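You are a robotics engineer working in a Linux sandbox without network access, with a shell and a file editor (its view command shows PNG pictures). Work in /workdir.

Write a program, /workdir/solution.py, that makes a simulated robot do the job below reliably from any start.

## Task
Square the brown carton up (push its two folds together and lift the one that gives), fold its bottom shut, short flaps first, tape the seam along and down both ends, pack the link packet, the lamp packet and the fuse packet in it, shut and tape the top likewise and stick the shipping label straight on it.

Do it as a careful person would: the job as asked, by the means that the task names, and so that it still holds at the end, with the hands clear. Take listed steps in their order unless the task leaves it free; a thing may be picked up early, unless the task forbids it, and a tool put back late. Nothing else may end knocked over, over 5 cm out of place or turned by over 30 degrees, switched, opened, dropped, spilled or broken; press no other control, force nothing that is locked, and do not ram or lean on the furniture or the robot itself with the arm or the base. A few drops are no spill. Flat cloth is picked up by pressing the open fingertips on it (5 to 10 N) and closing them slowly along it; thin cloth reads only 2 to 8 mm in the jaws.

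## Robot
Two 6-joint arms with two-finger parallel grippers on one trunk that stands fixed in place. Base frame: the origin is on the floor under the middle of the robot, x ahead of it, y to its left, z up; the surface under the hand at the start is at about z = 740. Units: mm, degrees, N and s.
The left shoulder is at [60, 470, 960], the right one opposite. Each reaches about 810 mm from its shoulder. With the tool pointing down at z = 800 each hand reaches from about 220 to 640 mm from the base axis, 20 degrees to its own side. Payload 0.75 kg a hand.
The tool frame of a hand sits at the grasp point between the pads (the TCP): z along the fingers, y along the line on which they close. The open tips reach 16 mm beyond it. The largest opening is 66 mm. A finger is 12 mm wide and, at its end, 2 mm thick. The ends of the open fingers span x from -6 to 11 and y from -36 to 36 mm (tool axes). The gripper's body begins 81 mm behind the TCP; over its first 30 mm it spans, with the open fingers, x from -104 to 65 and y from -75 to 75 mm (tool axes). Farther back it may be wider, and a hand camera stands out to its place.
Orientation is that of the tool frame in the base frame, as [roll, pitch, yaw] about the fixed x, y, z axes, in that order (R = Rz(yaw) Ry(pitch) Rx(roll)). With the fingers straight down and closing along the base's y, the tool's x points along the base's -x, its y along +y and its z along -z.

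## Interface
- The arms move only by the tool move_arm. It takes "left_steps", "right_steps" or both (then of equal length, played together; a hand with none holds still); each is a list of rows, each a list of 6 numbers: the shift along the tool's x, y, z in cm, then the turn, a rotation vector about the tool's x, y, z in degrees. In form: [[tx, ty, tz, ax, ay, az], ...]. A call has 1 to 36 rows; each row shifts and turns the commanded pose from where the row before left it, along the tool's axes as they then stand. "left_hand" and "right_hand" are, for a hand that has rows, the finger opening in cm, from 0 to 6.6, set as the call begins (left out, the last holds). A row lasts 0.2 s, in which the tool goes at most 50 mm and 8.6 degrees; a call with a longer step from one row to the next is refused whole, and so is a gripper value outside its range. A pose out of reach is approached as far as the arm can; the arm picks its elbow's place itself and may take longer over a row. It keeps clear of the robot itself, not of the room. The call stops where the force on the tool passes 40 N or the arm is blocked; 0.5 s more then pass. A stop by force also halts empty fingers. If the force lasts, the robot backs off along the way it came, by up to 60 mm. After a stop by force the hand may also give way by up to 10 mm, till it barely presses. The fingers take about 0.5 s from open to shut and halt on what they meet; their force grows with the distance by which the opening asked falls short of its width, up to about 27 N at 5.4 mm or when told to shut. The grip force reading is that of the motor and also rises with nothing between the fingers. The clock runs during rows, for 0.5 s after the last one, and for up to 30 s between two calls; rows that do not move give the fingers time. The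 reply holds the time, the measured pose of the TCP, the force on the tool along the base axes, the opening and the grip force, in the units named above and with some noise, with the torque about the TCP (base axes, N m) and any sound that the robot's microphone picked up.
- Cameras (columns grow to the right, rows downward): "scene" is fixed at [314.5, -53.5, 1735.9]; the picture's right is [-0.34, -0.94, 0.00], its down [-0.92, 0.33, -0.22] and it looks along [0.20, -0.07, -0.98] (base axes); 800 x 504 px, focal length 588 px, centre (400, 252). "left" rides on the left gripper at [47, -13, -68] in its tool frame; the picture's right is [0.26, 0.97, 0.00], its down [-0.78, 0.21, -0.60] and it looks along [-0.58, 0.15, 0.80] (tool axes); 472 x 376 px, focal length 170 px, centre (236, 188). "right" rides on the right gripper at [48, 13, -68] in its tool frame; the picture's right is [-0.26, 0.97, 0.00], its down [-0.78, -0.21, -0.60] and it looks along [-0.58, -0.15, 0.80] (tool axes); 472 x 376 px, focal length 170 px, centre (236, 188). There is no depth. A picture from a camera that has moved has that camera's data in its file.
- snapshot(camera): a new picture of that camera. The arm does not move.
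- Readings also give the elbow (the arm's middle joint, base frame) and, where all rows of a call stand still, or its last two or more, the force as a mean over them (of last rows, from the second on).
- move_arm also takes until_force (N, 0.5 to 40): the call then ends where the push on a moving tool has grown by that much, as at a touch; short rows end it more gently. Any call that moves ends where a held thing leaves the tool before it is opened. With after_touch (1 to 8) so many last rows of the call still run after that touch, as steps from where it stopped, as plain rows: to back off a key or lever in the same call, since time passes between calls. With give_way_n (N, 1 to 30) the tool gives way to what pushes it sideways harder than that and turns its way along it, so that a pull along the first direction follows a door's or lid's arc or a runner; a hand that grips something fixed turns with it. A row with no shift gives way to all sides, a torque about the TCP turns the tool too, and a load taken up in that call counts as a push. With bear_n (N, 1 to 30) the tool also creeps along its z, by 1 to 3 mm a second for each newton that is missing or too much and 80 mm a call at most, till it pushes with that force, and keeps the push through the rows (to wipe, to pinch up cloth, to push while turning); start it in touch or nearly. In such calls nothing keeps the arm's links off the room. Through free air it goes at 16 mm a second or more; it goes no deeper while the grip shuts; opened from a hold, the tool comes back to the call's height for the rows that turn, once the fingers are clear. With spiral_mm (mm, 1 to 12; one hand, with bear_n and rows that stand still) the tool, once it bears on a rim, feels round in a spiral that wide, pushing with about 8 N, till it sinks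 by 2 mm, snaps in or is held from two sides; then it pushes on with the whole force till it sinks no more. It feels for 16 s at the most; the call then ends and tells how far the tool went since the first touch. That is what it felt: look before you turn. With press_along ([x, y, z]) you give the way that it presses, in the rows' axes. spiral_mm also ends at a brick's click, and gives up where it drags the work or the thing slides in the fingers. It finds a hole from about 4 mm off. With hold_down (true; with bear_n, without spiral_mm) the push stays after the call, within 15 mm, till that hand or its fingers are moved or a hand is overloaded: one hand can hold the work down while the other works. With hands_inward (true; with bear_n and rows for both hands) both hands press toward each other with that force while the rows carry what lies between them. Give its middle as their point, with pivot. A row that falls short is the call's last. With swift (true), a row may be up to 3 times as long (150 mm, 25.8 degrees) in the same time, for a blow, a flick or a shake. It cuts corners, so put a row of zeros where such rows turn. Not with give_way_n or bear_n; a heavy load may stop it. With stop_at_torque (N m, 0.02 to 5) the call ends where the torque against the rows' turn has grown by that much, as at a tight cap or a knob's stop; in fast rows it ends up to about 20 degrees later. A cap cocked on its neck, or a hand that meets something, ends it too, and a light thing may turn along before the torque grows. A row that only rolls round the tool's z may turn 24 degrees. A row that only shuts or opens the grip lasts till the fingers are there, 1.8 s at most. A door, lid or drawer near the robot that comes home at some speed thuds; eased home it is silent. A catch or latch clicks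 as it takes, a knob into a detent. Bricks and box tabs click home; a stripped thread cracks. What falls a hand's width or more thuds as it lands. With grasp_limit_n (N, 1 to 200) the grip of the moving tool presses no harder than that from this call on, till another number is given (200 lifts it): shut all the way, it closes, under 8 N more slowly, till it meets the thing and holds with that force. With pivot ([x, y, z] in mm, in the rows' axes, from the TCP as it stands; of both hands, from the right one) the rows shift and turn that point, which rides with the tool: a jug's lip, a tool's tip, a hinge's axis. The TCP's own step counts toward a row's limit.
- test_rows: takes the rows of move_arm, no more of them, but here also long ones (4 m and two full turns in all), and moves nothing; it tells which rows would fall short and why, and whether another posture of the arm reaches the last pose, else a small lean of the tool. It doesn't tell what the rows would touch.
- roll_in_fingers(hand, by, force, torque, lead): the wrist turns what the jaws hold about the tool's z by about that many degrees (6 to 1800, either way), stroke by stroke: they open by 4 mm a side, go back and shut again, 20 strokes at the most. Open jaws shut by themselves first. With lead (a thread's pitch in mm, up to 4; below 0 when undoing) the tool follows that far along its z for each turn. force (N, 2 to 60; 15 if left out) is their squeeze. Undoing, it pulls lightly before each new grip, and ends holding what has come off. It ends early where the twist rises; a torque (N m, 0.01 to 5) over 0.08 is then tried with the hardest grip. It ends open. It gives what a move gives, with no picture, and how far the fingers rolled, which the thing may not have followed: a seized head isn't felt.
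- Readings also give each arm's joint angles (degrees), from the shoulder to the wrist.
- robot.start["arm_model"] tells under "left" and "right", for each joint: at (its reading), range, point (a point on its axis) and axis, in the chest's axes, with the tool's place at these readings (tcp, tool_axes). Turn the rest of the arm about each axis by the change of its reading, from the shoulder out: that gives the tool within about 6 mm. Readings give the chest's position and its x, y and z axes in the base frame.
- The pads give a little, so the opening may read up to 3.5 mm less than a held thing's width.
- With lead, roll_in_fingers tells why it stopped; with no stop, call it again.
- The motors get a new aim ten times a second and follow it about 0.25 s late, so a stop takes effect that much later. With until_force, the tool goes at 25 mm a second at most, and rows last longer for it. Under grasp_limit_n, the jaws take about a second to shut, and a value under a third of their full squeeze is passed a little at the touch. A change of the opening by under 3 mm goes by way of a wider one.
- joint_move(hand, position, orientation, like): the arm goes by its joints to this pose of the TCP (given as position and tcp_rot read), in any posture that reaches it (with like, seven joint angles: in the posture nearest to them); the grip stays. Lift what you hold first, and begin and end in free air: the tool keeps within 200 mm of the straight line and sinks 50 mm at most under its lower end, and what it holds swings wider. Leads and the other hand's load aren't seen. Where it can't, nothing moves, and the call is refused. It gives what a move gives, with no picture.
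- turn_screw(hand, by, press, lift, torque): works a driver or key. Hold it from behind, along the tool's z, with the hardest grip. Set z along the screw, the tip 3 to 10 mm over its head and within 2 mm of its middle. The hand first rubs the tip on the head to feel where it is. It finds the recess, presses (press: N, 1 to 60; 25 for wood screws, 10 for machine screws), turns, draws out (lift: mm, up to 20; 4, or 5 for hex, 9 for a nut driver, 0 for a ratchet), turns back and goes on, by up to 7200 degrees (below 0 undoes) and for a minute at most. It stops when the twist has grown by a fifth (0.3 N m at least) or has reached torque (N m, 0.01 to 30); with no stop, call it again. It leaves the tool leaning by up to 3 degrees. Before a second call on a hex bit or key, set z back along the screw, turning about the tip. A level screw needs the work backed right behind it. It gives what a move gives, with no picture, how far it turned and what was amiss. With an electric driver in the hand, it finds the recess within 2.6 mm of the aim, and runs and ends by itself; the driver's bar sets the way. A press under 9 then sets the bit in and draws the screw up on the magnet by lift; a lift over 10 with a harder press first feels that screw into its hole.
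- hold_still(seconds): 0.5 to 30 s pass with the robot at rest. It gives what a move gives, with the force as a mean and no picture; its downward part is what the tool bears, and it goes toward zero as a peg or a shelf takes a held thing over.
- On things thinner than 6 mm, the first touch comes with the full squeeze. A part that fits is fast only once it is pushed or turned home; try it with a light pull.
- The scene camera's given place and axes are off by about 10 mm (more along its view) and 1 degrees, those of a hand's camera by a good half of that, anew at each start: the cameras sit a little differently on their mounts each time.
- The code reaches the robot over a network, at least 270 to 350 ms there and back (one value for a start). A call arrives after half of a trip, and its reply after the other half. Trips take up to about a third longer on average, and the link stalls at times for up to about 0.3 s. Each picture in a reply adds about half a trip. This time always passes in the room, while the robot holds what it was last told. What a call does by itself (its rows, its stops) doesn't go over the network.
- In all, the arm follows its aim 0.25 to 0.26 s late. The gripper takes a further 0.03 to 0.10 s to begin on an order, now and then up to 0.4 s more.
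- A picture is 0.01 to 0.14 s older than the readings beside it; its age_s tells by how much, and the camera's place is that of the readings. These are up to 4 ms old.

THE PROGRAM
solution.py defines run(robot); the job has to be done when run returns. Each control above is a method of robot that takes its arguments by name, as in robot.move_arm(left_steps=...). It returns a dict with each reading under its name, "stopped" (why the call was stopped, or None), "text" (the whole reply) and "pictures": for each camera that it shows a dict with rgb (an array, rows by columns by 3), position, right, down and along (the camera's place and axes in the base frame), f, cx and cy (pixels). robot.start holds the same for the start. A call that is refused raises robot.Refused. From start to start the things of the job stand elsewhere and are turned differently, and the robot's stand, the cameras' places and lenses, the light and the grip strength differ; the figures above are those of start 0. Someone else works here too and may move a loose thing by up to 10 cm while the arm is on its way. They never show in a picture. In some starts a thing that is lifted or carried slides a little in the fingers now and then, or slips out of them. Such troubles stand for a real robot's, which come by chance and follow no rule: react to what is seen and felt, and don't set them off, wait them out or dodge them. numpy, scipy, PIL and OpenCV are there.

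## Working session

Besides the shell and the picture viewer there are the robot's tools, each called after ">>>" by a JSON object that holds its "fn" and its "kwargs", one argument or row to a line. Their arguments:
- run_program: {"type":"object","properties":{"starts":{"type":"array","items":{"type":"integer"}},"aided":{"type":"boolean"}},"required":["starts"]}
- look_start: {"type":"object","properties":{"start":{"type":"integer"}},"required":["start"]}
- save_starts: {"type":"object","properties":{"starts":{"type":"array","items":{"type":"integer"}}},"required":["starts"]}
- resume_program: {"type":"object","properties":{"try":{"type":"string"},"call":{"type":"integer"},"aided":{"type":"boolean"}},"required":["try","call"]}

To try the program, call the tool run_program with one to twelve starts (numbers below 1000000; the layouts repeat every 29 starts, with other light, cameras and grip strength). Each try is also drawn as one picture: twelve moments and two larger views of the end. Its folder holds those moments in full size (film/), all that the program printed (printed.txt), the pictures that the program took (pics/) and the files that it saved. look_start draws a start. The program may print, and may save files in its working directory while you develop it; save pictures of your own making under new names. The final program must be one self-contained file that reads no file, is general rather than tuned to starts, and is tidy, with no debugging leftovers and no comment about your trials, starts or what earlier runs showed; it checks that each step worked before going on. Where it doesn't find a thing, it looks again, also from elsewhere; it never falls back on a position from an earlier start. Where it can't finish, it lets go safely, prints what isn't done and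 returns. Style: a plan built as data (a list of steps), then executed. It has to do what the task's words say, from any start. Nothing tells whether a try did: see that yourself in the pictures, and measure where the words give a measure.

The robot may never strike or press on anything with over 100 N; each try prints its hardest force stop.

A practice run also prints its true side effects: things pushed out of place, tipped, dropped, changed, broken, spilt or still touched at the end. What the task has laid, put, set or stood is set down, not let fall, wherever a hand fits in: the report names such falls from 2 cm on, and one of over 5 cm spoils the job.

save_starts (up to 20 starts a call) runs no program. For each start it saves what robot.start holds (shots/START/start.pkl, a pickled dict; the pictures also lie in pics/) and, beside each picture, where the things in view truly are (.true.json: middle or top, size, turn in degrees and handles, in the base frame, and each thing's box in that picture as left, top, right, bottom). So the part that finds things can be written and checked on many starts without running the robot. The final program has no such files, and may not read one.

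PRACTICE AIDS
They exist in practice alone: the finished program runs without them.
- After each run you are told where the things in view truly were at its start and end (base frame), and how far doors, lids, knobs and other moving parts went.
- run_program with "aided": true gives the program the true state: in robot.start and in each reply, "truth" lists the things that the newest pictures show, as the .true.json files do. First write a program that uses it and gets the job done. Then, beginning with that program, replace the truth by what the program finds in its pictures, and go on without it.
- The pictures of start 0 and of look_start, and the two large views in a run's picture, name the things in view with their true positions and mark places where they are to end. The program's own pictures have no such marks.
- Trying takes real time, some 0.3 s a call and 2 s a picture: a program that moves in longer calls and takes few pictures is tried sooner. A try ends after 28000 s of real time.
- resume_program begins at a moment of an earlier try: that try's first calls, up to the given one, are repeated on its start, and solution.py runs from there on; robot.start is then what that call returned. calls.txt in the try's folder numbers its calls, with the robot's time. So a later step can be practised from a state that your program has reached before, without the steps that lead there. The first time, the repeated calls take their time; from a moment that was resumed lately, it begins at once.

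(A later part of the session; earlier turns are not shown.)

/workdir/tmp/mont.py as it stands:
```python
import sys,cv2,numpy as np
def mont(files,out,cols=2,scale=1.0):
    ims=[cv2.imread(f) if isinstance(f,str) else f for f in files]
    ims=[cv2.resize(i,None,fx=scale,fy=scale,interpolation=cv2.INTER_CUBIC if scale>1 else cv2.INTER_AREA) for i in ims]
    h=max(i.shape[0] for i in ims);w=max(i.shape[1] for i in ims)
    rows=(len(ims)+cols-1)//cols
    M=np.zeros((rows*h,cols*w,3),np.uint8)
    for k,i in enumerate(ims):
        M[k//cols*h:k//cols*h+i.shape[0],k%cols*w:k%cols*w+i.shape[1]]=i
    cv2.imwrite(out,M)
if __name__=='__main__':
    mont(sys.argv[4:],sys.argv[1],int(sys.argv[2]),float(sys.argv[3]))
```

```bash
cd /workdir && cat src/h_carton.py src/z_job.py; cat dev/lib.py
```

```text
# ---------------------------------------------------------------- squaring and turning the carton

SQUARING_ROOM = block((-215, 250), (-122, 122), (0, 150))       # what the carton sweeps
LEFT_LANE = block((-240, -100), (-45, 45), (0, 100))            # where the left hand lies meanwhile


def clamp(middle, out, roll, tilt, up):
    """Both hands' poses with the open fingertips against the carton's two end walls."""
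    frame = middle @ pose(Y * up, spin(X * roll))
    return {name: frame @ tips_at(X * side * (LONG / 2 + CARD + out), tilted(tilt, 90 + 90 * side), TOE)
            for name, side in zip(HANDS, (-1, 1))}


class Squaring(Bench):
    """Bringing the flat carton into shape, and turning it over."""

    @property
    def left_fold(self):
        """On the table under the left fold of the lying carton: x toward the right fold."""
        return carton_model(self.carton)[1][0][1] @ pose(-CARD * Z)

    def choose_place(self):
        """Where the carton can be squared clear of feeder and gun: near the robot, as the arms are stiffer there."""
        self.find("gun", "label")
        others = self.things("carton", *PACKETS)

        def cost(place):
            T = on_table(*place)
            parts = [(SQUARING_ROOM, T), (LEFT_LANE, T)] + open_hand(T @ tips_at((255, 0, 5), tilted(26, 180), TOE))
            room = min(clearance(parts, others), clearance(others, parts), at(inv(self.table), T[:3, 3])[0] - 40)
            return 20 * max(0, 18 - room) + abs(place[0] - 365) + abs(place[1] + 140) / 2

        self.flat_place = np.array(min(itertools.product(range(320, 420, 5), range(-180, -60, 5), [-90.0]), key=cost))

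    def sliding_ways(self):
        """Fingertip poses that slide the flat carton there: of both hands or, if it is too far, of the right."""
        frames = [on_table(*place) for place in np.linspace(self.carton[PLACE], self.flat_place, 9)]
        choices = [{"left": (-70, 8, tilted(tilt, -60)), "right": (165, 12, tilted(30, 60))} for tilt in (25, 35, 45)]
        for choice in choices + [{"right": (70, 12, tilted(30, 35))}]:
            ways = {name: [tips_at(at(T, (x, 0, z)), R, HEEL) for T in [shifted(frames[0], 40 * Z)] + frames]
                    for name, (x, z, R) in choice.items()}
            if all(self.arms[name].entry(way) is not None for name, way in ways.items()):
                break
        return ways

    def lay_straight(self):
        """Slide the flat carton to the place for squaring."""
        for _ in range(5):
            self.park()
            self.locate(*HANDS, skew=0)
            if abs((self.carton[PLACE] - self.flat_place) / (10, 12, 5)).max() < 1:
                return
            ways = self.sliding_ways()
            self.reach(**ways, **{name + "_hand": 6.6 * (len(ways) == 1) for name in ways})
            if self.locate(skew=0) > 15:
                continue
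            self.move(**{name: way[1] for name, way in ways.items()}, speed=60)
            self.move(push={name: -7 * Z for name in ways})
            self.move(**{name: way[2:] for name, way in ways.items()}, speed=70, rest=2, push={
                name: 3 * unit(np.diff(np.array(way)[1:, :3, 3], axis=0)) - 7 * Z for name, way in ways.items()})
            self.carton[PLACE] = self.flat_place
            self.withdraw(*ways)
        raise Trouble("the flat carton does not come to lie straight")

    def push_folds(self):
        """Push the two folds together and lift the right one as it gives, till the walls lean the other way."""
        def left(x, tilt, up=0.0):
            return fold @ tips_at((x, 0, 10 * np.sin(np.radians(tilt)) + up), tilted(tilt, 0), TOE)

        def right(skew, out=0.0, up=0.0):
            corner = LONG * X + spin(-Y * skew) @ X * WIDE + (out, 0, CARD + up)
            return fold @ tips_at(corner, tilted(26, 180), TOE)

        def squeeze(force, slope):
            along = fold[:3, :3] @ spin(-Y * slope) @ X * force
            return {"left": along * (1, 1, 0) - 3 * Z, "right": -along}

        def span():
            return np.linalg.norm(at(self.left.now, TOE) - at(self.right.now, TOE))

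        fold, skew = self.left_fold, self.carton[SKEW]
        self.reach(left=[left(-25, 23, 60), left(0, 23), left(0, 56)],
                   right=[right(skew, 20, 60), right(skew), right(118)], left_hand=6.6, right_hand=6.6)
        if self.locate(*HANDS, skew=0) > 15:
            raise Trouble("the carton has moved")
        fold = self.left_fold
        if skew < 10:
            self.move(left=left(-14, 23, 8), right=right(0, 14, 8))
            self.settle(*HANDS)
            self.move(left=left(-14, 23), right=right(0, 14, 0.9), push={name: -4 * Z for name in HANDS}, rest=2)
            high = at(inv(fold) @ self.right.now, HEEL)[2] + (0.2, -0.8, 1.0)[self.squeezes % 3]
            self.squeezes += 1
            self.move(left=left(-10, 23, 1), right=right(FLAT_SKEW, 8, high), speed=30, rest=1,
                      push={name: 0 * Z for name in HANDS})
            self.settle("right", within=0.6, tries=4)
            self.move(left=left(3, 23), right=right(FLAT_SKEW, -1, high), speed=20, rest=1)
            self.move(push=squeeze(6, 1), rest=1)
            self.move(right=[about(fold[:3, 3], -fold[:3, 1] * a) @ self.right.aimed for a in (5, 10)],
                      left=[left(3, 28), left(3, 33)], push=squeeze(6, 11), speed=50, rest=1)
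            flat = span()
            for force in range(10, 32, 3):
                self.move(push=squeeze(force, 11), rest=1)
                if span() < min(flat - 4, LONG + WIDE):
                    break
            else:
                self.move(push=squeeze(6, 11))
                self.move(right=right(FLAT_SKEW), speed=50)
                raise Trouble("the folds do not give")
            skew, up = 28, high
        else:
            up = -8
            self.move(left=[left(-14, 35, 3), left(0, 35)], right=[right(skew, 20, up), right(skew, 0, up)], speed=50)
        skews = np.linspace(min(skew + 12, 110), 118, 7)
        self.move(left=[left(-2, np.interp(a, (25, 95), (38, 56))) for a in skews],
                  right=[right(a, 0, up) for a in skews], speed=50, rest=2,
                  push=by_hand([squeeze(np.interp(a, (40, 75), (10, 5)), 0.4 * a) for a in skews]))
        self.move(right=[right(a, 0, up) for a in (105, 92, 80)], push={name: 0 * Z for name in HANDS}, speed=60)
        self.move(left=[left(-20, 56, 8), left(-70, 45, 100)], right=[right(70, 25, 10), right(70, 70, 50)])
        self.carton = np.r_[at(fold, (112, 0, 0))[:2], self.carton[2], 0, 80, np.zeros(8)]

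    def overbend(self, skew):
        """Draw the upper wall over to that skew and back, so that the creases keep more of their bend."""
        def top(skew, up=0.0):
            return fold @ tips_at(180 * X + spin(-Y * skew) @ X * WIDE + Z * (2 * CARD + up), tilted(20, 180), HEEL)

        fold, start = self.left_fold, self.carton[SKEW]
        self.reach(left=fold @ tips_at((-150, -60, 200), tilted(45, 20)), right=[top(start, 30), top(90), top(skew)])
        self.move(right=top(start), push={"right": -5 * Z}, speed=50, rest=1)
        self.move(right=[top(a) for a in np.linspace(start, skew, 8)], speed=70, rest=2)
        self.move(right=[top(a) for a in np.linspace(skew, 90, 6)] + [top(90, 40)], speed=70,
                  push={"right": [-force * Z for force in (5, 4, 3, 2, 1, 0, 0)]})
        self.move(right=fold @ tips_at((320, 0, 200), tilted(20, 180)))
        self.carton[:2], self.carton[SKEW] = at(fold, (100, 0, 0))[:2], 90

    def square(self):
        self.locate(*HANDS, skew=15)
        if self.carton[SKEW] < 10:
            self.carton[SKEW] = FLAT_SKEW
            self.lay_straight()
        bent = 112.0
        for _ in range(7):
            skew = self.carton[SKEW]
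            if abs(skew - 90) < 3.5:
                return
            if skew < 66:
                self.push_folds()
            else:
                bent = min(158, bent + 1.7 * (90 - skew)) if skew < 90 else 70 - 2 * (skew - 90)
                self.overbend(bent)
                bent = max(bent, 112)
            self.locate(*HANDS, skew=15)
            if self.carton[SKEW] < 10:
                break
        if abs(self.carton[SKEW] - 90) > 7:
            raise Trouble(f"the carton's corners stand at {self.carton[SKEW]:.0f} degrees")

    def carry(self, place, roll, first=0.0, tilt=40.0, up=10.0):
        """Clamp the carton between both hands, turn it to a roll about its length and set it down at a place.

        The hands begin rolled by first, lean by tilt and hold it by up toward its top.
        """
        def way():
            states = np.linspace(self.carton, np.r_[place, roll, self.carton[SKEW:]], 7)
            middles = [shifted(carton_model(state)[0], 12 * Z) for state in states]
            return [self.middle] + middles + [shifted(middles[-1], -12 * Z)]

        def hands(middle, out=0.0, height=0.0):
            return clamp(shifted(middle, height * Z), out, first - before, tilt, up)

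        before = self.carton[ROLL]
        self.reach(**by_hand([hands(self.middle, 35, 70)] + [hands(middle) for middle in way()]),
                   left_hand=6.6, right_hand=6.6)
        if self.locate(*HANDS) > 20:
            raise Trouble("the carton has moved")
        middles = way()
        self.move(**hands(middles[0], 15))
        self.settle(*HANDS)
        self.move(**hands(middles[0]), speed=40)
        squeezes = [{"left": 5.5 * middle[:3, 0], "right": -5.5 * middle[:3, 0]} for middle in middles]
        self.move(push=squeezes[0], rest=1)
        self.move(**by_hand([hands(middle) for middle in middles]), push=by_hand(squeezes), speed=55, turn=15, rest=1)
        self.carton[:4] = *place, roll
        self.move(push={name: 0 * Z for name in HANDS})
        self.move(**by_hand([hands(middles[-1], 30), hands(middles[-1], 40, 70)]), speed=80)
        self.locate(*HANDS, skew=3, flaps=3, rolls={before} - {roll})

    def stand(self, place, roll):
        """Have the carton stand at a place: bottom up with a roll of -90, upright with 90."""
        turns = {(0, -90): (place, -90, 45, 72, 0), (-90, 90): ((400, -150, -90), 0, -55, 72, 0),
                 (0, 90): ((385, -150, -90), 90, -65, 72, 12)}
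        self.locate(*HANDS, rolls={0, self.carton[ROLL] or roll} - {self.carton[ROLL]})
        for _ in range(6):
            if self.carton[ROLL] != roll:
                self.carry(*turns[self.carton[ROLL], roll])
            elif abs((self.carton[PLACE] - place) / (9, 12, 4)).max() > 1:
                self.carry(place, roll)
            else:
                return
        raise Trouble("the carton does not come to stand where it should")


# ---------------------------------------------------------------- the job

TAPING_PLACE = (375.0, -200.0, -90.0)


class Job(Packing, Squaring):
    def __init__(self, robot):
        super().__init__(robot)
        self.flat_place, self.squeezes = None, 0
        self.taken, self.packed = {}, []

    def recover(self):
        """After a mishap: put down what is held and bring the hands clear."""
        for hand, arm in self.arms.items():
            name = self.taken.get(hand, [None])[0]
            if name != "label" and arm.opening < 12 and name:
                self.let_go(hand, 30)
            elif not name and self.carton is not None:
                self.grip(**{hand: min(66, arm.opening + 20)})
        self.withdraw(*HANDS)
        for hand, (name, place) in list(self.taken.items()):
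            if name in PACKETS:
                self.set_packet(name, hand, place)
            elif name == "gun":
                self.put_gun_back()
        self.park()


Step = collections.namedtuple("Step", "what action arguments tries", defaults=((), 4))
PLAN = [
    Step("look the table over", Job.survey),
    Step("find a place to work", Job.choose_place),
    Step("lay the packets aside", Job.make_room),
    Step("square the carton up", Job.square, tries=6),
    Step("stand it bottom up", Job.stand, (TAPING_PLACE, -90)),
]


def attempt(job, step):
    """Try a step till it has worked; gives what went wrong the last time, or None."""
    trouble = None
    for _ in range(step.tries):
        try:
            return step.action(job, *step.arguments)
        except (Trouble, job.robot.Refused) as error:
            trouble = error
            print(f"Trying to {step.what}: {trouble}.")
        for _ in range(2):
            with contextlib.suppress(Trouble, job.robot.Refused):
                job.recover()
                break
    return trouble


def run(robot):
    job = Job(robot)
    for done, step in enumerate(PLAN):
        if attempt(job, step):
            print("Not done: " + "; ".join(rest.what for rest in PLAN[done:]) + ".")
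            return
    print("The carton is packed, taped and labelled.")
import os,glob,pickle,time,sys,json
os.environ.setdefault('OMP_NUM_THREADS','1')
for _f in sorted(glob.glob('/workdir/src/*.py')): exec(compile(open(_f).read(),_f,'exec'))
np.set_printoptions(precision=1, suppress=True, linewidth=200)
sys.path.append('/workdir/tmp')
from mont import mont
def draw(view,parts=(),s=1.0,col=(0,255,0),im=None):
    if im is None: im=cv2.resize(cv2.cvtColor(np.uint8(view.rgb),cv2.COLOR_RGB2BGR),None,fx=s,fy=s,interpolation=cv2.INTER_CUBIC)
    if len(parts):
        for p in view.outline(parts,4)[2]: cv2.circle(im,tuple(np.int32((p+.5)*s*16-8)),12,col,-1,cv2.LINE_AA,4)
    return im
class Proxy:
    def __init__(s,robot,n=0): s._r=robot; s.n=n; s.start=robot.start; s.last=robot.start; s.Refused=robot.Refused; s.truth={}; s.note(robot.start)
    def note(s,r):
        if 'truth' in r: s.truth={t['name'].replace('brown carton ',''):t for t in r['truth']}
        for l in r.get('text','').split('\n'):
            if l and not l.startswith(('left_','right_','time_s','chest','taken')) and 'joints allow' not in l: print(f'  [{s.n}]',l[:200])
    def __getattr__(s,k):
        def f(**kw):
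            s.n+=1; r=getattr(s._r,k)(**kw); s.note(r)
            if 'time_s' in r: s.last=r
            return r
        return f
def sig(r): return np.r_[r['time_s'],r['left_joint angles'],r['right_joint angles']]
def check(b,name,wait=True):
    if wait: b.wait(0.5)
    keep(b)
    p=b.robot; d={k:v for k,v in b.__dict__.items() if k!='robot'}
    pickle.dump((sig(p.last),p.n,d),open(f'ck_{name}.pkl','wb')); print(f'CK {name} call {p.n} t {p.last["time_s"]}')
def saved(run,call):
    f=open(f'/workdir/runs/{run}/states.pkl','rb'); best=None
    while True:
        try: n,d=pickle.load(f)
        except EOFError: return best
        if n<=call: best=d
def keep(b):
    with open('states.pkl','ab') as f: pickle.dump((b.robot.n,{k:v for k,v in b.__dict__.items() if k not in('robot','views')}),f)
def begin(robot,run=None,call=None,cls=None):
    sys.stdout=open('log.txt','w',buffering=1)
    cls=cls or globals().get('Job',Bench); p=Proxy(robot)
    if run:
        b=cls.__new__(cls); b.__dict__.update(saved(run,call)); b.robot=p; p.n=call; b.resumed=run; return b
    if robot.start['time_s']>0:
        best=None
        for f in sorted(glob.glob('/workdir/runs/*/ck_*.pkl'),key=os.path.getmtime)[::-1][:600]:
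            try: s,n,d=pickle.load(open(f,'rb'))
            except Exception: continue
            e=abs(s-sig(robot.start)).sum()
            if best is None or e<best[0]: best=(e,f,n,d)
            if e<.01: break
        b=cls.__new__(cls); b.__dict__.update(best[3]); b.robot=p; p.n=best[2]; b.resumed=best[1].split('ck_')[-1][:-4]; print('resumed',best[1][13:],round(best[0],1))
        return b
    b=cls(p); b.resumed=None; return b
def tr(b):
    T=b.robot.truth; o=''
    for n,t in T.items():
        if 'now' in t: o+=f" {''.join(w[0] for w in n.split()[:2])}={t['now']:.0f}"
        elif n in('brown carton','red tape gun'): o+=f" {n.split()[-1]}={np.array(t['centre'],int)} y{t['yaw']:.0f} t{t['tilt']}"
    return o
def st(b,h):
    a=b.arms[h]; return f"{h[0]}: tip {at(a.now,TIP)} err {at(a.now,TIP)-at(a.aimed,TIP)} dq {a.q-a.goal} F {a.force} w {a.opening}"
FILM=[]
def shot(b,name='scene',centre=(430,-170,800),size=520,parts=(),tag='',px=380):
    v=b.look(name); im=draw(v,parts)
    if name=='scene':
        c=v.project(np.array(centre,float)); r=size/2*v.f/np.linalg.norm(v.camera[:3,3]-centre); s=px/(2*r)
        im=cv2.warpAffine(im,np.array([[s,0,px/2-s*c[0]],[0,s,px*.4-s*c[1]]]),(px,int(px*.8)),flags=cv2.INTER_CUBIC)
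    else: im=cv2.resize(im[::-1,::-1],(px,int(px*.8)),interpolation=cv2.INTER_AREA)
    im=np.uint8(255*(im/255.)**.75); cv2.putText(im,f'{b.robot.n} {tag}',(3,14),0,.45,(0,255,255),1)
    FILM.append(im); mont(FILM,'m.png',4); return v
START=int(os.getcwd().split('start')[-1].split('_')[0]) if 'start' in os.getcwd() else -1
def tg(b):
    t=b.robot.truth.get('red tape gun')
    if not t: return 'no gun'
    I=inv(b.right.now); c=at(I,t['centre']); h=at(I,t['handles'][0]) if 'handles' in t else c*0; d=c-h
    return f"gun tilt {t['tilt']} in tool: c {c} h {h} swing {np.degrees(np.arctan2(d[0],d[2])):.1f} pry {np.degrees(np.arctan2(d[1],np.hypot(d[0],d[2]))):.1f} low {t['foot_top_z'][0]}"
def true_roller(b):
    """roller frame in the tool: z=u, y=v, x=-w"""
    t=b.robot.truth['red tape gun']; I=inv(b.right.now); c=at(I,t['centre']); d=c-at(I,t['handles'][0])
    R=spin(Y*np.degrees(np.arctan2(d[0],d[2]))); return pose(c+R@[0,-51,143],R)
def s2(b,h,P=None):
    a=b.arms[h]; P=TIP if P is None else P[:3,3]; return f"{h[0]} {at(a.now,P).round()} e{(at(a.now,P)-at(a.aimed,P)).round()} F{a.force.round()}".replace('.','')
DRY=False
_take=Body.take
def _logged(b,r):
    o=_take(b,r); keep(b)
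    with open('joints.txt','a') as f:
        for h,a in b.arms.items():
            J=a.jacobian(a.q); tau=-(np.degrees(J[:3].T@a.force)/1000+J[3:].T@np.array(r[h+'_moment']))
            f.write(' '.join(f'{v:.3f}' for v in np.r_[h=='right',a.q,a.refine(a.told,a.refine(a.told,a.goal))-a.q,tau,a.sag(a.q)])+'\n')
    return o
Body.take=_logged
_look=Bench.look
def _kept(b,name):
    v=_look(b,name)
    pickle.dump(dict(name=name,png=cv2.imencode('.png',np.uint8(v.rgb))[1],f=v.f,centre=v.centre,camera=v.camera,balance=v.balance,
        arms={h:(a.now,a.opening,a.q,[a.base@F for F in a.frames(a.q+a.offset)]) for h,a in b.arms.items()},truth=b.robot.truth,state=getattr(b,'carton',None)),open(f'v{b.robot.n:03d}_{name}.pkl','wb'))
    return v
Bench.look=_kept
def load_view(f):
    d=pickle.load(open(f,'rb')); C=d['camera']
    v=View(d['name'],dict(rgb=cv2.imdecode(d['png'],1),f=d['f'],cx=d['centre'][0]+.5,cy=d['centre'][1]+.5,position=C[:3,3],along=C[:3,2],right=C[:3,0]),d['balance'])
    for h,(T,w,q,F) in d['arms'].items(): v.blockers+=placed(fingers(round(w))+HAND_SOLIDS*(h!=v.name),T)+[(s,F[k]) for k,s in LINK_SOLIDS.items() if h!=v.name]
    v.truth,v.arms,v.state=d['truth'],d['arms'],d['state']; return v
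def true_skew(T):
    for n,f in (('left wall',lambda a:a),('right wall',lambda a:a),('back wall',lambda a:180-a)):
        if n in T: return f(T[n]['now'])
    return 90.
SIDES=('front','right','back','left')
def true_state(T,guess):
    s=np.array(guess,float); s[SKEW]=true_skew(T) if any(n+' wall' in T for n in SIDES) else s[SKEW]
    names=['brown carton']+[n+' wall' for n in SIDES[1:]]+[f'{n} {e} flap' for e in ('bottom','top') for n in SIDES]
    for i,n in enumerate(names[4:]):
        if n in T: s[5+i]=T[n]['now']
    def res(x):
        t=s.copy(); t[:4]=x[:4]; M,parts=carton_model(t)
        r=[at(P,S.points.mean(0))+Z*x[4]-T[n]['centre'] for n,(S,P) in zip(names,parts) if n in T]
        if 'inside' in T: r.append(at(parts[0][1],[100,-42,70])+Z*x[4]-T['inside']['top'])
        return np.r_[np.ravel(r),.002*(x[:4]-s[:4])]
    o=least_squares(res,np.r_[s[:4],0]); s[:4]=o.x[:4]; true_state.extra=(round(o.x[4],1),round(abs(o.fun).max(),1)); return s
def see(b,tag='',name='scene'):
    v=shot(b,name,tag=str(tag))
    if not DRY: b.carton=true_state(b.robot.truth,b.carton); print(tag,'|',b.carton[:5],b.carton[5:].round().astype(int),*true_state.extra)
    return carton_model(b.carton)[0]
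def heard(b): return ' '.join(l for l in b.robot.last.get('text','').split('\n') if l.startswith('heard'))

def thumb(v,parts,centre,tag,px=300,size=560):
    im=draw(v,parts)
    if v.name=='scene':
        c=v.project(np.array(centre,float)); r=size/2*v.f/np.linalg.norm(v.camera[:3,3]-centre); s=px/(2*r)
        im=cv2.warpAffine(im,np.array([[s,0,px/2-s*c[0]],[0,s,px*.4-s*c[1]]]),(px,int(px*.8)),flags=cv2.INTER_CUBIC)
    else: im=cv2.resize(im[::-1,::-1],(px,int(px*.8)),interpolation=cv2.INTER_AREA)
    im=np.uint8(255*(im/255.)**.75); cv2.putText(im,tag,(3,14),0,.45,(0,255,255),1); return im
def _hook(cls,name,after):
    f=getattr(cls,name)
    def g(b,*a,**k):
        r=f(b,*a,**k)
        if not DRY:
            try: after(b,r,*a,**k)
            except Exception as e: print('hook',name,repr(e))
        return r
    setattr(cls,name,g)
_best=best_fit
def best_fit(*a,**k):
    r=_best(*a,**k); SH.append(round(float(r[0]),2)); return r
SH=[]
def who(skip=('g','after','_located','_found','locate','find','_trace','play','move','stay','swing','reach','grip','_logged','take')):
    f=sys._getframe(1)
    while f.f_code.co_name in skip: f=f.f_back
    return f'{f.f_code.co_name}:{f.f_lineno}'
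def _located(b,r,*a,**k):
    o=f'[{b.robot.n}] loc {who()} {b.carton[:5].round()} {SH[-1]}'
    if b.robot.truth:
        t=true_state(b.robot.truth,b.carton); e=b.carton-t; E=FLAPS[b.upper_end]; o+=f' err {e[:5]} fl {t[E].round()} {b.carton[E][::2].round()}'
        if abs(true_state.extra[0])>2 or true_state.extra[1]>3: o+=f' !{true_state.extra[0]},{true_state.extra[1]}'
    print(o)
def _found(b,r,*names,**k):
    o=f'[{b.robot.n}] find'
    for n in names:
        t=[t for m,t in b.robot.truth.items() if m in(n+' packet','red tape '+n,'shipping '+n)]
        o+=f' {n}{b.places[n].round()}'
        if t:
            e=b.places[n]-np.r_[t[0]['centre'][:2],t[0]['yaw']+90*(n=='label')]; e[2]=wrap(e[2],180)
            if abs(e).max()>2.5: o+=f'E{e.round()}'
    print(o,SH[-len(names):])
def _trace(b,r,*a,**k):
    with open('trace.txt','a') as f: f.write(f"[{b.robot.n}] {who()} "+' '.join(s2(b,h,pose(b.arms[h].spot))+f' w{b.arms[h].opening:.0f}' for h in a[0])+' '+str(b.robot.last.get('heard') or '')+'\n')
_hook(Bench,'locate',_located); _hook(Bench,'find',_found); _hook(Body,'play',_trace)
def steps(b,first=0,last=None):
    for i,step in list(enumerate(PLAN))[first:last]:
        if not DRY: keep(b)
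        print(f'STEP {i} {step.what} call {b.robot.n} t {b.robot.last["time_s"]:.0f}')
        if attempt(b,step): print('FAILED'); return False
    if not DRY: keep(b)
    print(f'END call {b.robot.n} t {b.robot.last["time_s"]:.0f}'); return True
```

```bash
cd /workdir && cat dev/dry.py dev/dry_more.py; cat dev/exp.py dev/flaps028.py dev/tape031.py dev/tape034.py dev/tape039.py
```

```text
"""python dev/dry.py LAYOUTS... : run the plan on an ideal kinematic robot with ideal eyes"""
import sys,os
sys.path.insert(0,'/workdir/dev')
import lib
from lib import *
lib.DRY=True
def layout(k):
    f=f'/workdir/ck/layout{k}.pkl'
    if not os.path.exists(f):
        s0=pickle.load(open(f'/workdir/shots/{k}/start.pkl','rb')); T={}
        for g in glob.glob(f'/workdir/shots/{k}/pics/*.true.json'): T.update({t['name'].replace('brown carton ',''):t for t in json.load(open(g))['things']})
        P=lambda n,a=0:np.r_[T[n]['centre'][:2],T[n]['yaw']+a]
        pl={n:P(n+' packet') for n in PACKETS}; pl['label']=P('shipping label',90); V=[View('scene',s0['pictures']['scene'])]
        pl['gun']=P('red tape gun') if 'red tape gun' in T else {1:np.r_[480,-470,10.],6:np.r_[464,-506,10.]}.get(k,find_gun(V)[1])
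        c=true_state(T,flat_state(find_flat(V))); tb=search(V,"table",0,[oblong((0,400),(-800,0))],np.arange(-12,13,2),((100,700),(-560,560)),"grey")[0]
        pickle.dump((pl,c[:3],tb),open(f,'wb'))
    return pickle.load(open(f,'rb'))
class Fake:
    Refused=KeyError; truth={}
    def __init__(s,k): s.start=pickle.load(open(f'/workdir/shots/{k}/start.pkl','rb')); s.n=0; s.last={'time_s':0}; s.L=layout(k)
    def __getattr__(s,k):
        def f(**kw):
            s.n+=1; s.last['time_s']+=.9+.2*max([len(v) for n,v in kw.items() if n.endswith('_steps')]+[0])
            for h in HANDS:
                if h+'_hand' in kw:
                    w=kw[h+'_hand']*10; a=s.b.arms[h]
                    for n,p in s.b.places.items():
                        if w==0 and clearance(placed(fingers(0),a.aimed),parts_of(n,p))<0: w={'gun':21.7,'label':0}.get(n) if n not in PACKETS else PACKETS[n][0]-1
                    a.opening=w
            return {}
        return f
def take(b,r):
    for a in b.arms.values(): a.q=a.goal.copy()
    if abs(b.right.push[1])>15: b.right.q=b.right.solve(shifted(b.right.now,12*Y),b.right.q)
    if b.right.push.any(): b.sounds+=['rip']*6+['snap']
def survey(b):
    pl,c,tb=b.robot.L; b.places={k:v.copy() for k,v in pl.items()}; b.carton=flat_state(c); b.table=on_table(*tb); b.scene=np.eye(4); b.park()
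Body.take=take; Bench.find=lambda *a,**k:None; Bench.locate=lambda *a,**k:0.; PLAN[0]=PLAN[0]._replace(action=survey)
Job.seen_inside=lambda b,n:n not in b.places and not b.taken
_room=Body.room; _swing=Body.swing
def room(b,*a): r=_room(b,*a); b._r.append(r); return r
def swing(b,*a,**k):
    b._r=[]; _swing(b,*a,**k)
    if max(b._r)<0 or len(b._r)>16: print('   route',who(),len(b._r),round(max(b._r)))
Body.room=room; Body.swing=swing
_set=Job.set_packet
def setp(b,n,h,p): print('  ',n,h[0],round(np.degrees(np.arccos(-b.arms[h].aimed[2,2].clip(-1,1)))),p.round(),end=''); _set(b,n,h,p)
Job.set_packet=setp
if os.path.exists('/workdir/dev/dry_more.py'): exec(open('/workdir/dev/dry_more.py').read())
def go(r,last=None):
    b=r.b=Job(r); t=time.time()
    for i,step in enumerate(PLAN[:last]):
        try: step.action(b,*step.arguments)
        except Trouble as e:
            import traceback; print(' FAIL',step.what,e,[f'{f.name}:{f.lineno}' for f in traceback.extract_tb(e.__traceback__)][1:4]); return False
    print(' ok',r.n,'calls',round(r.last['time_s']),'s cpu',round(time.time()-t),b.flat_place); return True
if __name__=='__main__':
    for k in sys.argv[2:] or range(19):
        r=Fake(int(k)); print(k,r.L[2],end=''); go(r,int(sys.argv[1]))
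_entry=Arm.entry; _reach=Body.reach
def reach(b,left=None,right=None,**k):
    try: _reach(b,left,right,**k)
    except Trouble:
        for h,w in zip(HANDS,(left,right)):
            if w is not None and b.arms[h].entry(np.reshape(w,(-1,4,4))) is None:
                a=b.arms[h]; print('\n  ',h,[(round(np.linalg.norm(at(T,-200*Z)-a.shoulder)),*[q[3:].round().astype(int).tolist() for q in a.postures(T)[:1]]) for T in np.reshape(w,(-1,4,4))])
        raise
Body.reach=reach
_onward=Arm.onward
def onward(a,q,T):
    try: return _onward(a,q,T)
    except Trouble:
        if sys._getframe(1).f_code.co_name=='move': print('\n  from',q,a.postures(T),round(np.linalg.norm(at(T,-200*Z)-a.shoulder)))
        raise
Arm.onward=onward
from lib import *
def shift_packet(b,name,to):
    x,y,yaw=b.places[name]; h=PACKETS[name][2]
    def P(x,y,yaw,z): return tips_at([x,y,TABLE+z],tilted(0,0,yaw))
    yaw=wrap(yaw+90+50,180)-50
    b.jump('left',P(x,y,yaw,90)); b.move(left=P(x,y,yaw,h-20)); b.grip(left=0,limit=12,rows=5)
    b.move(left=[P(x,y,yaw,h+30),P(*to,h+30),P(*to,h-19)],turn=40); b.grip(left=66); b.move(left=P(*to,90))
    b.places[name]=np.array([to[0],to[1],to[2]-90])
def clear6(b):
    shift_packet(b,'fuse',(300,230,-90)); shift_packet(b,'link',(490,220,-90))
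def rim(b):
    M=carton_model(b.carton)[0]; return pose(M[:3,3]+48*Z,spin(Z*b.carton[2]))
def short(F,a,r,off=0):
    t=np.interp(a,[0,90,140],[50,42,21]); toe=a<90-t; r=r+10*toe; a=np.radians(a); o=3.5+off
    return {h:F@tips_at([s*(100-r*np.sin(a)+o*np.cos(a)),0,-4+r*np.cos(a)+o*np.sin(a)],tilted(t,90+90*s,90+90*s),TOE if toe else HEEL) for h,s in (('left',-1),('right',1))}
def short_push(F,a,f): return {h:f*F[:3,:3]@[-s*np.cos(np.radians(a)),0,-np.sin(np.radians(a))] for h,s in (('left',-1),('right',1))}
def seq(ds): return {h:[d[h] for d in ds] for h in ds[0]}
def flap_pt(x,s,a,r,off=0):
    a=np.radians(a); o=3.5+off; return [x,s*(70-r*np.sin(a)+o*np.cos(a)),r*np.cos(a)+o*np.sin(a)]
def pick_gun(b,back=-40):
    b.jump('right',pose([380,-520,900],DOWN)); b.look('right'); t=b.robot.truth.get('red tape gun',{'centre':[464,-506],'yaw':10}); G=b.gun_home=on_table(*t['centre'][:2],t['yaw'])
    u0,w0=-82,39
    g=lambda u,w:G@pose([u,-17,w],DOWN)
    b.move(right=[g(u0,110),g(u0,w0)],right_hand=5); b.settle('right'); b.grip(right=0,rows=5,limit=200)
    def arc(a):
        p=at(about([153,0,0],Y*a),[u0,0,w0]); return g(p[0],p[2])
    P=pose(Z*70)@arc(60)
    b.move(right=[arc(a) for a in range(10,61,10)]+[P,P@pose(R=spin(Y*back))],speed=90,rest=2); b.look('right'); print(tg(b))
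    b.Rl=true_roller(b)
def rol(b,F,x,z,lean,y=0):
    return F@pose([x,y,z],spin(Y*lean)@spin(Z*90)@DOWN)@inv(b.Rl)
def put_gun(b):
    G=b.gun_home; u0,w0=-82,39
    def arc(a,tool=0,up=0):
        p=at(about([153,0,0],Y*a),[u0,-17,w0]); return G@pose(p+Z*up,spin(-Y*tool)@DOWN)
    b.move(right=[arc(55,35,90),arc(55,35,10)],push={'right':0*Z},rest=1)
    b.move(right=[arc(55,35,-2),arc(55,0,-2)]+[arc(a,0,-2) for a in (45,35,25,15,7,0)],speed=70,rest=1)
    b.grip(right=50); b.move(right=arc(0,0,90))
def clamp(M,out,roll,tilt=72,shift=0): return {h:M@pose(Y*shift,spin(X*roll))@tips_at([s*(103.5+out),0,0],tilted(tilt,90+90*s,90+90*s),TOE) for h,s in (('left',-1),('right',1))}
def flip(b,turn,to,first,tilt=72,shift=0,lift=12):
    s=b.carton.copy(); M=carton_model(s)[0]; roll=first-s[ROLL]; C=lambda M,o:clamp(M,o,roll,tilt,shift)
    e=s.copy(); e[:3]=to; e[ROLL]=90*round((s[ROLL]+turn)/90)
    Ms=[pose(Z*lift)@carton_model(x)[0] for x in np.linspace(s,e,7)]; Ms.append(pose(-lift*Z)@Ms[-1])
    for h,w in seq([C(pose(Z*70)@M,35)]+[C(m,0) for m in Ms]).items(): b.jump(h,*w)
    b.move(**C(M,20),left_hand=6.6,right_hand=6.6); b.settle(*HANDS); f=M[:3,0]*5
    b.move(**C(M,0),speed=40); b.move(push={'left':f,'right':-f},rest=1)
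    b.move(**seq([C(m,0) for m in Ms]),speed=80,rest=1); print(s2(b,'left'),s2(b,'right'))
    b.move(push={'left':0*Z,'right':0*Z}); b.move(**C(Ms[-1],30),speed=60); b.carton=e; see(b,'flipped')
    b.move(**C(pose(Z*70)@Ms[-1],35))
def pack_poses(name,place,M,x,floor):
    w,l,h=PACKETS[name]; hold=tips_at([0,21,h-12],spin(Z*90)@DOWN)
    P=pose(R=spin(Y*-np.sign(x)*6)@spin(X*15)); low=at(P,PACKET_SOLIDS[name].points)[:,2].min(); tip=at(P@hold,TIP)
    return on_table(*place)@hold, M@pose([x,25-tip[1],floor-low])@P@hold, hold
import sys; sys.path.insert(0,'/workdir/dev')
from exp import *
def run(robot):
    b=begin(robot); see(b); F=rim(b)
    def rep(t): print(s2(b,'left'),s2(b,'right')); see(b,t)
    b.move(**{h:pose(Z*80)@b.arms[h].aimed@pose(-30*Z) for h in HANDS})
    for h,w in seq([short(F,0,33,40),short(F,130,33)]).items(): b.jump(h,*w)
    b.move(**short(F,0,33,10),left_hand=2.8,right_hand=2.8,speed=70,rest=1); b.settle(*HANDS)
    A=(0,10,20,30,40,50,60,75,90,105,120,128)
    b.move(**seq([short(F,a,33) for a in A]),push=seq([short_push(F,a,np.interp(a,[0,20,50,90,130],[0,9,9,6,6])) for a in A]),speed=50,rest=1); rep(A[-1])
    A=(110,90,70,55)
    b.move(**seq([short(F,a,33,10*(a<60)) for a in A]),push=seq([short_push(F,a,max(a-75,0)/10) for a in A]),speed=60); rep('rest')
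    F=rim(b); G=F@pose(-Y*70)
    b.move(left=[pose(-F[:3,0]*45)@b.left.aimed,pose(-F[:3,0]*45)@short(G,55,36,10)['left'],short(G,55,36,10)['left']],right=short(F@pose(Y*25),55,45,10)['right'],right_hand=0,rest=1); b.settle(*HANDS); check(b,'s6')
    b.move(left=[short(G,a,36)['left'] for a in (70,91)],right=[short(F@pose(Y*25),a,45)['right'] for a in (70,97)],push={h:-2*Z for h in HANDS},speed=40,rest=1); rep('pressed')
    P=pose(-F[:3,1]*1.7)@short(G,89,36)['left']; roll=lambda a:about(G[:3,3],-F[:3,0]*a)@P
    b.move(left=P,left_hand=0,grasp_limit_n=200,rest=3); rep('pinch')
    b.move(left=roll(42),turn=20,rest=1); rep('rolled'); shot(b,'left'); check(b,'s7')
    def far(a,off=0,up=0): return F@pose(Z*up)@tips_at(flap_pt(15,1,a,52,off),spin(-X*np.interp(a,[0,90],[30,15]))@tilted(42,180,180),HEEL)
    def push(s,a,f): return f*F[:3,:3]@[0,-s*np.cos(np.radians(a)),-np.sin(np.radians(a))]
    b.move(right=[pose(Z*100)@b.right.aimed,far(0,15,45),far(0,10)],rest=1); b.settle('right'); b.move(right=far(0),speed=40)
    for a,f in ((20,8),(45,8),(70,8),(90,8)):
        p=push(1,max(a,35),f); b.move(right=far(a),push={'right':p,'left':-2*Z-p*[.7,.7,0]},speed=40,rest=1); rep(a)
    b.move(push={'right':-20*Z},rest=1); rep('20N'); check(b,'s8')
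    b.move(left=roll(25),push={'left':0*Z})
    b.move(left=b.left.aimed@pose([0,-9*np.sign(b.left.aimed[:3,1]@F[:3,1]),0]),left_hand=2.2,rest=1)
    b.move(left=pose(-F[:3,0]*45)@b.left.aimed@pose(-20*Z),speed=50,rest=1); rep('out'); check(b,'s9')
import sys; sys.path.insert(0,'/workdir/dev')
from exp import *
def run(robot):
    b=begin(robot); see(b); F=rim(b)
    def rep(t): print(s2(b,'left'),s2(b,'right')); see(b,t)
    def push(s,a,f): return f*F[:3,:3]@[0,-s*np.cos(np.radians(a)),-np.sin(np.radians(a))]
    def near(a,r=55,off=0): return F@tips_at(flap_pt(-3,-1,a,r,off+3),tilted(62,75,200))
    b.move(left=pose(Z*60)@b.left.aimed,left_hand=0)
    b.jump('left',pose([0,60,50])@near(20,off=30),near(20),near(90,80)); b.move(left=[near(20,off=30),near(20,off=8)],rest=1); b.settle('left')
    A=(20,30,45,60,75,90)
    b.move(left=[near(a) for a in A],push={'left':[push(-1,a,7*(a>20)) for a in A]},speed=50,rest=1)
    b.move(push={h:-12*Z for h in HANDS}); b.move(**{h:pose([-15,-35,0])@b.arms[h].aimed for h in HANDS},push={h:[-2,-5,-12] for h in HANDS},speed=30,rest=1)
    b.move(push={h:-12*Z for h in HANDS}); rep('drag'); b.carton[:2]+=np.array([-15,-35])*DRY; F=rim(b)
    b.move(left=[near(90,55,14),near(90,81,16)],push={'left':0*Z},speed=50,rest=1); b.settle('left'); rep('over')
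    b.move(left=near(90,81),push={'left':-8*Z},speed=30,rest=1)
    b.move(push={'left':-18*Z,'right':0*Z}); b.move(right=pose([0,-60,80])@b.right.aimed); rep('held'); check(b,'s10')
    pick_gun(b); F=rim(b)
    b.move(right=[pose([-40,0,80])@b.right.aimed,rol(b,F,60,90,40,20)]); b.look('right'); print(tg(b)); b.Rl=true_roller(b); check(b,'s11')
    b.move(right=[rol(b,F,-40,70,40,20),rol(b,F,-135,45,35),rol(b,F,-135,0,22),rol(b,F,-130,-45,15)],rest=1); b.settle('right'); b.right.spot=b.Rl[:3,3]
    def rep(t,*more):
        for m in more: shot(b,m,tag=t)
        see(b,t); print(s2(b,'left'),s2(b,'right',b.Rl),tg(b).split('swing')[-1],[k for k in b.robot.truth if 'tape' in k and 'gun' not in k])
    check(b,'s12')
    def go(x,z,lean,n,f=8):
        p=f*F[:3,:3]@[np.cos(np.radians(n)),0,-np.sin(np.radians(n))]
        b.move(right=rol(b,F,x,z,lean),push={'right':p,'left':-18*Z-p*[.5,.5,0]},speed=35,rest=1)
    go(-115,-45,15,0,6); go(-115,5,22,0,6)
    go(-111,14,28,45,6); go(-100,17,33,90,6); go(-55,15,35,90); rep('top','left'); check(b,'s13')
    b.move(left=[near(90,81,8),near(90,25,8),near(90,25,0)],push={'left':[0*Z,0*Z,-18*Z]},speed=60,rest=1); rep('aside','left'); check(b,'s14')
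    go(40,15,45,90); rep('40','left'); go(98,15,55,90); rep('end'); check(b,'s15')
    go(111,11,60,135,5); go(115,0,62,180,5); go(115,-45,62,180,5); rep('down','right'); check(b,'s16')
    for l in (45,32,20): go(115,-45,l,180,5); rep(f'lean{l}')
    go(115,-60,20,180,5); rep('pull'); go(160,-60,40,180,0); go(160,60,40,180,0); rep('off','left')
import sys; sys.path.insert(0,'/workdir/dev')
from exp import *
def run(robot):
    b=begin(robot); F=rim(b)
    def near(r,off=0): return F@tips_at(flap_pt(-3,-1,90,r,off+3),tilted(62,75,200))
    def rep(t,*more):
        for m in more: shot(b,m,tag=t)
        see(b,t); print(s2(b,'left'),s2(b,'right',b.Rl),tg(b).split('tool:')[-1],b.right.opening)
    def go(*way,**k):
        b.move(right=[rol(b,F,x,z,l) for x,z,l,n,f in way],push={'right':[f*F[:3,:3]@[np.cos(np.radians(n)),0,-np.sin(np.radians(n))] for x,z,l,n,f in way]},speed=35,rest=1,**k)
    go((-115,-45,15,0,9)); b.wait(1.5); rep('press')
    go((-115,-20,18,0,8)); go((-115,8,22,0,8)); rep('up')
    go((-111,14,26,45,8),(-100,17,30,90,8),(-68,15,32,90,8)); rep('top'); check(b,'s13')
    b.move(push={'left':0*Z},rest=1); b.move(left=near(81,18),speed=50,rest=1); b.move(left=near(20,14),rest=1); b.settle('left')
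    b.move(left=near(20),push={'left':-4*Z},speed=30,rest=1); b.move(push={'left':-18*Z}); rep('aside'); check(b,'s14')
    go((0,15,40,90,8)); rep('0'); go((80,15,50,90,8)); rep('end'); check(b,'s15')
    go((100,15,55,100,8),(111,11,58,135,7),(115,0,60,180,7)); go((115,-45,60,180,7)); rep('down'); check(b,'s16')
    for l in (48,42,37,32,27):
        go((115+max(42-l,0)*.5,-45,l,180,5)); print(l,s2(b,'right',b.Rl))
        if 'snap' in b.robot.last.get('text',''): break
    rep('cut'); go((160,-45,45,180,0))
    b.move(right=rol(b,F,130,-45,70,100)); rep('off','right')
    b.move(push={'left':0*Z},rest=1); b.move(left=near(20,60)); b.jump('left',F@pose([-170,0,0],tilted(50,0,0))); b.grip(left=66); rep('wall','left'); check(b,'s17')
import sys; sys.path.insert(0,'/workdir/dev')
from exp import *
def run(robot):
    b=begin(robot); F=rim(b)
    def go(*way,speed=35):
        b.move(right=[rol(b,F,x,z,l) for x,z,l,n,f in way],push={'right':[f*F[:3,:3]@[np.cos(np.radians(n)),0,-np.sin(np.radians(n))] for x,z,l,n,f in way]},speed=speed)
        print(way[-1],at(inv(F)@b.right.now,b.Rl[:3,3]).round(),b.right.force.round(),b.right.opening)
    b.move(push={'right':-13*Z}); go((90,15,48,90,13))
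    go((92,17,50,90,0),(122,15,72,90,0),(122,-2,80,180,0))
    for f in (3,6,9): go((115,-2,80,180,f))
    for z in (-14,-26,-38,-50): go((115,z,80,180,10))
    for l in (55,45,38,32,26):
        go((115+max(45-l,0)*.5,-50,l,180,4))
        if 'snap' in heard(b): break
    go((160,-50,45,180,0),speed=100)
    b.move(right=rol(b,F,135,-45,72,85)); shot(b,'right'); print(tg(b))
    b.move(push={'left':0*Z},rest=1); b.move(left=pose(Z*60)@b.left.aimed); b.right.spot=TIP; check(b,'taped')
    put_gun(b); b.jump('right',PARK['right']); b.jump('left',PARK['left']); see(b,'gun'); b.look('right'); print(tr(b))
    flip(b,90,(400,-150,-90),-55); flip(b,90,(380,-150,-90),-65,shift=12); check(b,'upright')
    flip(b,0,(355,-20,-90),0,40,10); b.jump('right',PARK['right']); b.jump('left',PARK['left']); see(b,'moved'); check(b,'moved')
    places={'link':(492,222,-180),'lamp':(397,224,-66),'fuse':(302,231,0)}
    for n,x,fl in (('link',30,7),('lamp',-30,7),('fuse',0,44)):
        M=on_table(*b.carton[:3]); A,B,hold=pack_poses(n,places[n],M,x,fl); E=pack_poses(n,places[n],M,-15,fl)[1]; up=lambda P,z:pose(Z*(TABLE+z-at(P,TIP)[2]))@P
        b.jump('left',up(A,90),A,up(A,215),up(E,215),B); b.move(left=up(A,55),left_hand=6.6); b.settle('left'); b.move(left=A,speed=60); b.grip(left=0,limit=18,rows=6); print(b.left.opening)
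        b.move(left=[up(A,215),up(E,215),up(B,120)],rest=1); b.settle('left'); shot(b,'left')
        b.move(left=B,speed=50,rest=1); print(s2(b,'left')); see(b,n); b.grip(left=PACKETS[n][0]+10); b.move(left=[up(B,200),pose(Y*150)@up(B,220)]); see(b,n)
    check(b,'packed')
```

```bash
cd /workdir && cat runs/041_start35/solution.py runs/044_start35/solution.py; cat tmp/t_gun.py | head -40; cat tmp/wall.py | head -30
```

```text
import sys; sys.path.insert(0,'/workdir/dev')
from exp import *
def run(robot):
    b=begin(robot); cached_survey(b); clear6(b)
    L=on_table(573,90,0,75)
    def lab(tag,*cams):
        for c in cams or ('left',): shot(b,c,centre=at(b.left.now,TIP),size=300,tag=tag)
        t=b.robot.truth.get('shipping label'); print(tag,s2(b,'left'),b.left.opening,t and {k:v for k,v in t.items() if k not in('box','name')})
    R=lambda t,h:tilted(t,h,h-90)
    P=lambda x,z=0,t=68:L@tips_at([x,0,z],R(t,0))
    b.jump('right',pose((520,-40,850),tilted(55,90,90)))
    b.jump('left',P(-100,30),P(-36)); lab('look','left','right'); b.move(left=P(-65,3),left_hand=2.4); b.settle('left'); lab('near')
    b.move(left=P(-35,-2),speed=40); b.settle('left'); lab('in','left','right'); check(b,'in')
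    b.grip(left=0,rows=5,limit=200); lab('shut','right')
    b.move(left=P(-65,0),speed=40); lab('30','right')
    b.move(left=P(-135,10),speed=40); lab('100','right','left','scene'); check(b,'out')
def x(): pass
import sys; sys.path.insert(0,'/workdir/dev')
from exp import *
def run(robot):
    b=begin(robot)
    def lab(tag,*cams):
        for c in cams or ('left',): shot(b,c,centre=(420,-130,750),size=260,tag=tag)
        t=b.robot.truth.get('shipping label'); print(tag,s2(b,'left'),s2(b,'right'),b.left.opening,t and [v for k,v in t.items() if k not in('box','name','size')])
    L=on_table(420,-120,-90,12)
    def P(a,up=0,back=0): 
        a=np.radians(a); return L@tips_at([50-84*np.cos(a)-back,0,84*np.sin(a)+up],tilted(52,0,-90))
    b.jump('right',pose((520,-230,830),tilted(55,125,125)))
    b.move(left=pose(Z*60)@b.left.aimed); q0=b.left.goal.copy(); q=b.left.solve(P(46,20),q0); b.play({'left':[(x,0*Z) for x in np.linspace(q0,q,16)[1:]]}); print(q0,b.left.goal,b.left.q); b.settle('left'); lab('over','right','scene')
    b.move(left=[P(46),P(35)],speed=40); lab('touch','right')
    b.move(left=[P(20),P(10),P(3)],speed=40,rest=1); lab('down','right','scene'); check(b,'down')
    Q=lambda x,z,y=0: L@tips_at([x,y,z],tilted(25,180,180),HEEL)
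    b.move(right=Q(20,25),right_hand=3); b.move(right=Q(20,0),push={'right':-8*Z},speed=40,rest=2); lab('press','right')
    b.grip(left=6); lab('open','right')
    b.move(left=P(3,0,30),speed=30,rest=1); lab('back','right')
    b.move(left=P(3,60,70)); lab('away','left')
    b.move(right=Q(20,20),push={'right':0*Z}); lab('lift','left')
    b.move(right=Q(-38,15)); b.move(right=Q(-38,0),push={'right':-8*Z},speed=40,rest=2); b.move(right=Q(60,80),push={'right':0*Z}); lab('end','left','scene')
    b.move(left=pose(Z*60)@b.left.aimed); b.park('right'); q1=b.left.goal.copy()
    for q in (q0,q1):
        try: b.swing('left',q); print('swing ok',b.left.q)
        except robot.Refused as e: print(e); b.left.slacken()
    for q in ([45,20,90,0,60,0],[45,20,90,-100,40,120],[45,20,90,-30,-50,20],[45,20,90,100,30,-100]):
        q=np.array(q,float); n=int(np.linalg.norm(q-b.left.goal)/12)+2; t=b.robot.last['time_s']; b.play({'left':[(x,0*Z) for x in np.linspace(b.left.goal,q,n)[1:]]}); print(q,b.left.q,n,b.robot.last['time_s']-t)
        if abs(q-b.left.q).max()>20: b.left.slacken()
import sys; sys.path.insert(0,'/workdir/dev')
from lib import *
H=Solid([(u,-17+a*v,29+b*w) for u in (-152,-27) for a in (1,-1) for b in (1,-1) for v,w in ((11,12),(8,15))])
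for R,u in ((54,38),(57,37)):
  G2=[H,disc(u,6,R,(5,53))]; print(R,u)
  for f in ('031_start35/v168_right','039_start35/v228_right','040_start35/v280_scene','017_start35/v073_scene'):
    v=load_view(f'runs/{f}.pkl'); t=v.truth.get('red tape gun',{'centre':[464,-506],'yaw':10}); p=np.r_[t['centre'][:2],t['yaw']]
    sh,q=fit([v],lambda p:placed(G2,on_table(*p)),p+[4,-3,2],(10,10,4),'red tape',None); print(q-p,round(sh,2),end=' ')
  print()
  for f in ('029_start35/v168','029_start35/v170','030_start35/v171','030_start35/v173','030_start35/v182','033_start35/v174','033_start35/v176','033_start35/v203','034_start35/v217','039_start35/v217'):
    v=load_view(f'runs/{f}_right.pkl'); t=v.truth['red tape gun']; W=v.arms['right'][0]; I=inv(W); c=at(I,t['centre']); d=c-at(I,t['handles'][0]); sw=np.degrees(np.arctan2(d[0],d[2]))
    G=lambda p:pose([p[0],0,p[1]],spin([p[3],p[2],0])@np.column_stack([Z,Y,-X]))@pose([98,17,-29])
    sh,q=fit([v],lambda p:placed(G2,W@G(p)),[2,0,0,0],(4,6,4,2),'red tape',None,(18,12,8,5,4)); print(f[:3],c,round(sw,1),q,at(G(q),[0,0,29])-c,round(sh,2))
v=View('scene',pickle.load(open(f'shots/6/start.pkl','rb'))['pictures']['scene']); print(search([v], "white", FEEDER_TOP, [oblong((-50, 50), (-30, 30))], np.arange(-60, 61, 5),((380, 760), (-100, 260)), "dark"))
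import sys; sys.path.insert(0,'/workdir/dev')
from exp import *
def wall(f,s):
    v=load_view(f); class_=type('B',(),{})(); class_.carton=true_state(v.truth,v.state); F=rim(class_)
    y,z=np.meshgrid(np.arange(-90,90,.5),np.arange(25,-120,-.5))
    p=v.project(at(F,np.stack([y*0+s*103.5,y,z],-1).reshape(-1,3))).reshape(*y.shape,2).astype(np.float32)
    im=cv2.remap(draw(v),p[...,0],p[...,1],cv2.INTER_CUBIC); im=np.uint8(np.clip(im*1.5,0,255))
    for d in range(0,100,10): cv2.line(im,(0,int((21.5+d)*2)),(12,int((21.5+d)*2)),(0,255,0))
    return im
if __name__=='__main__':
    mont([wall(a[1:],int(a[0]+'1')) for a in sys.argv[1:]],'tmp/a.png',4)
```

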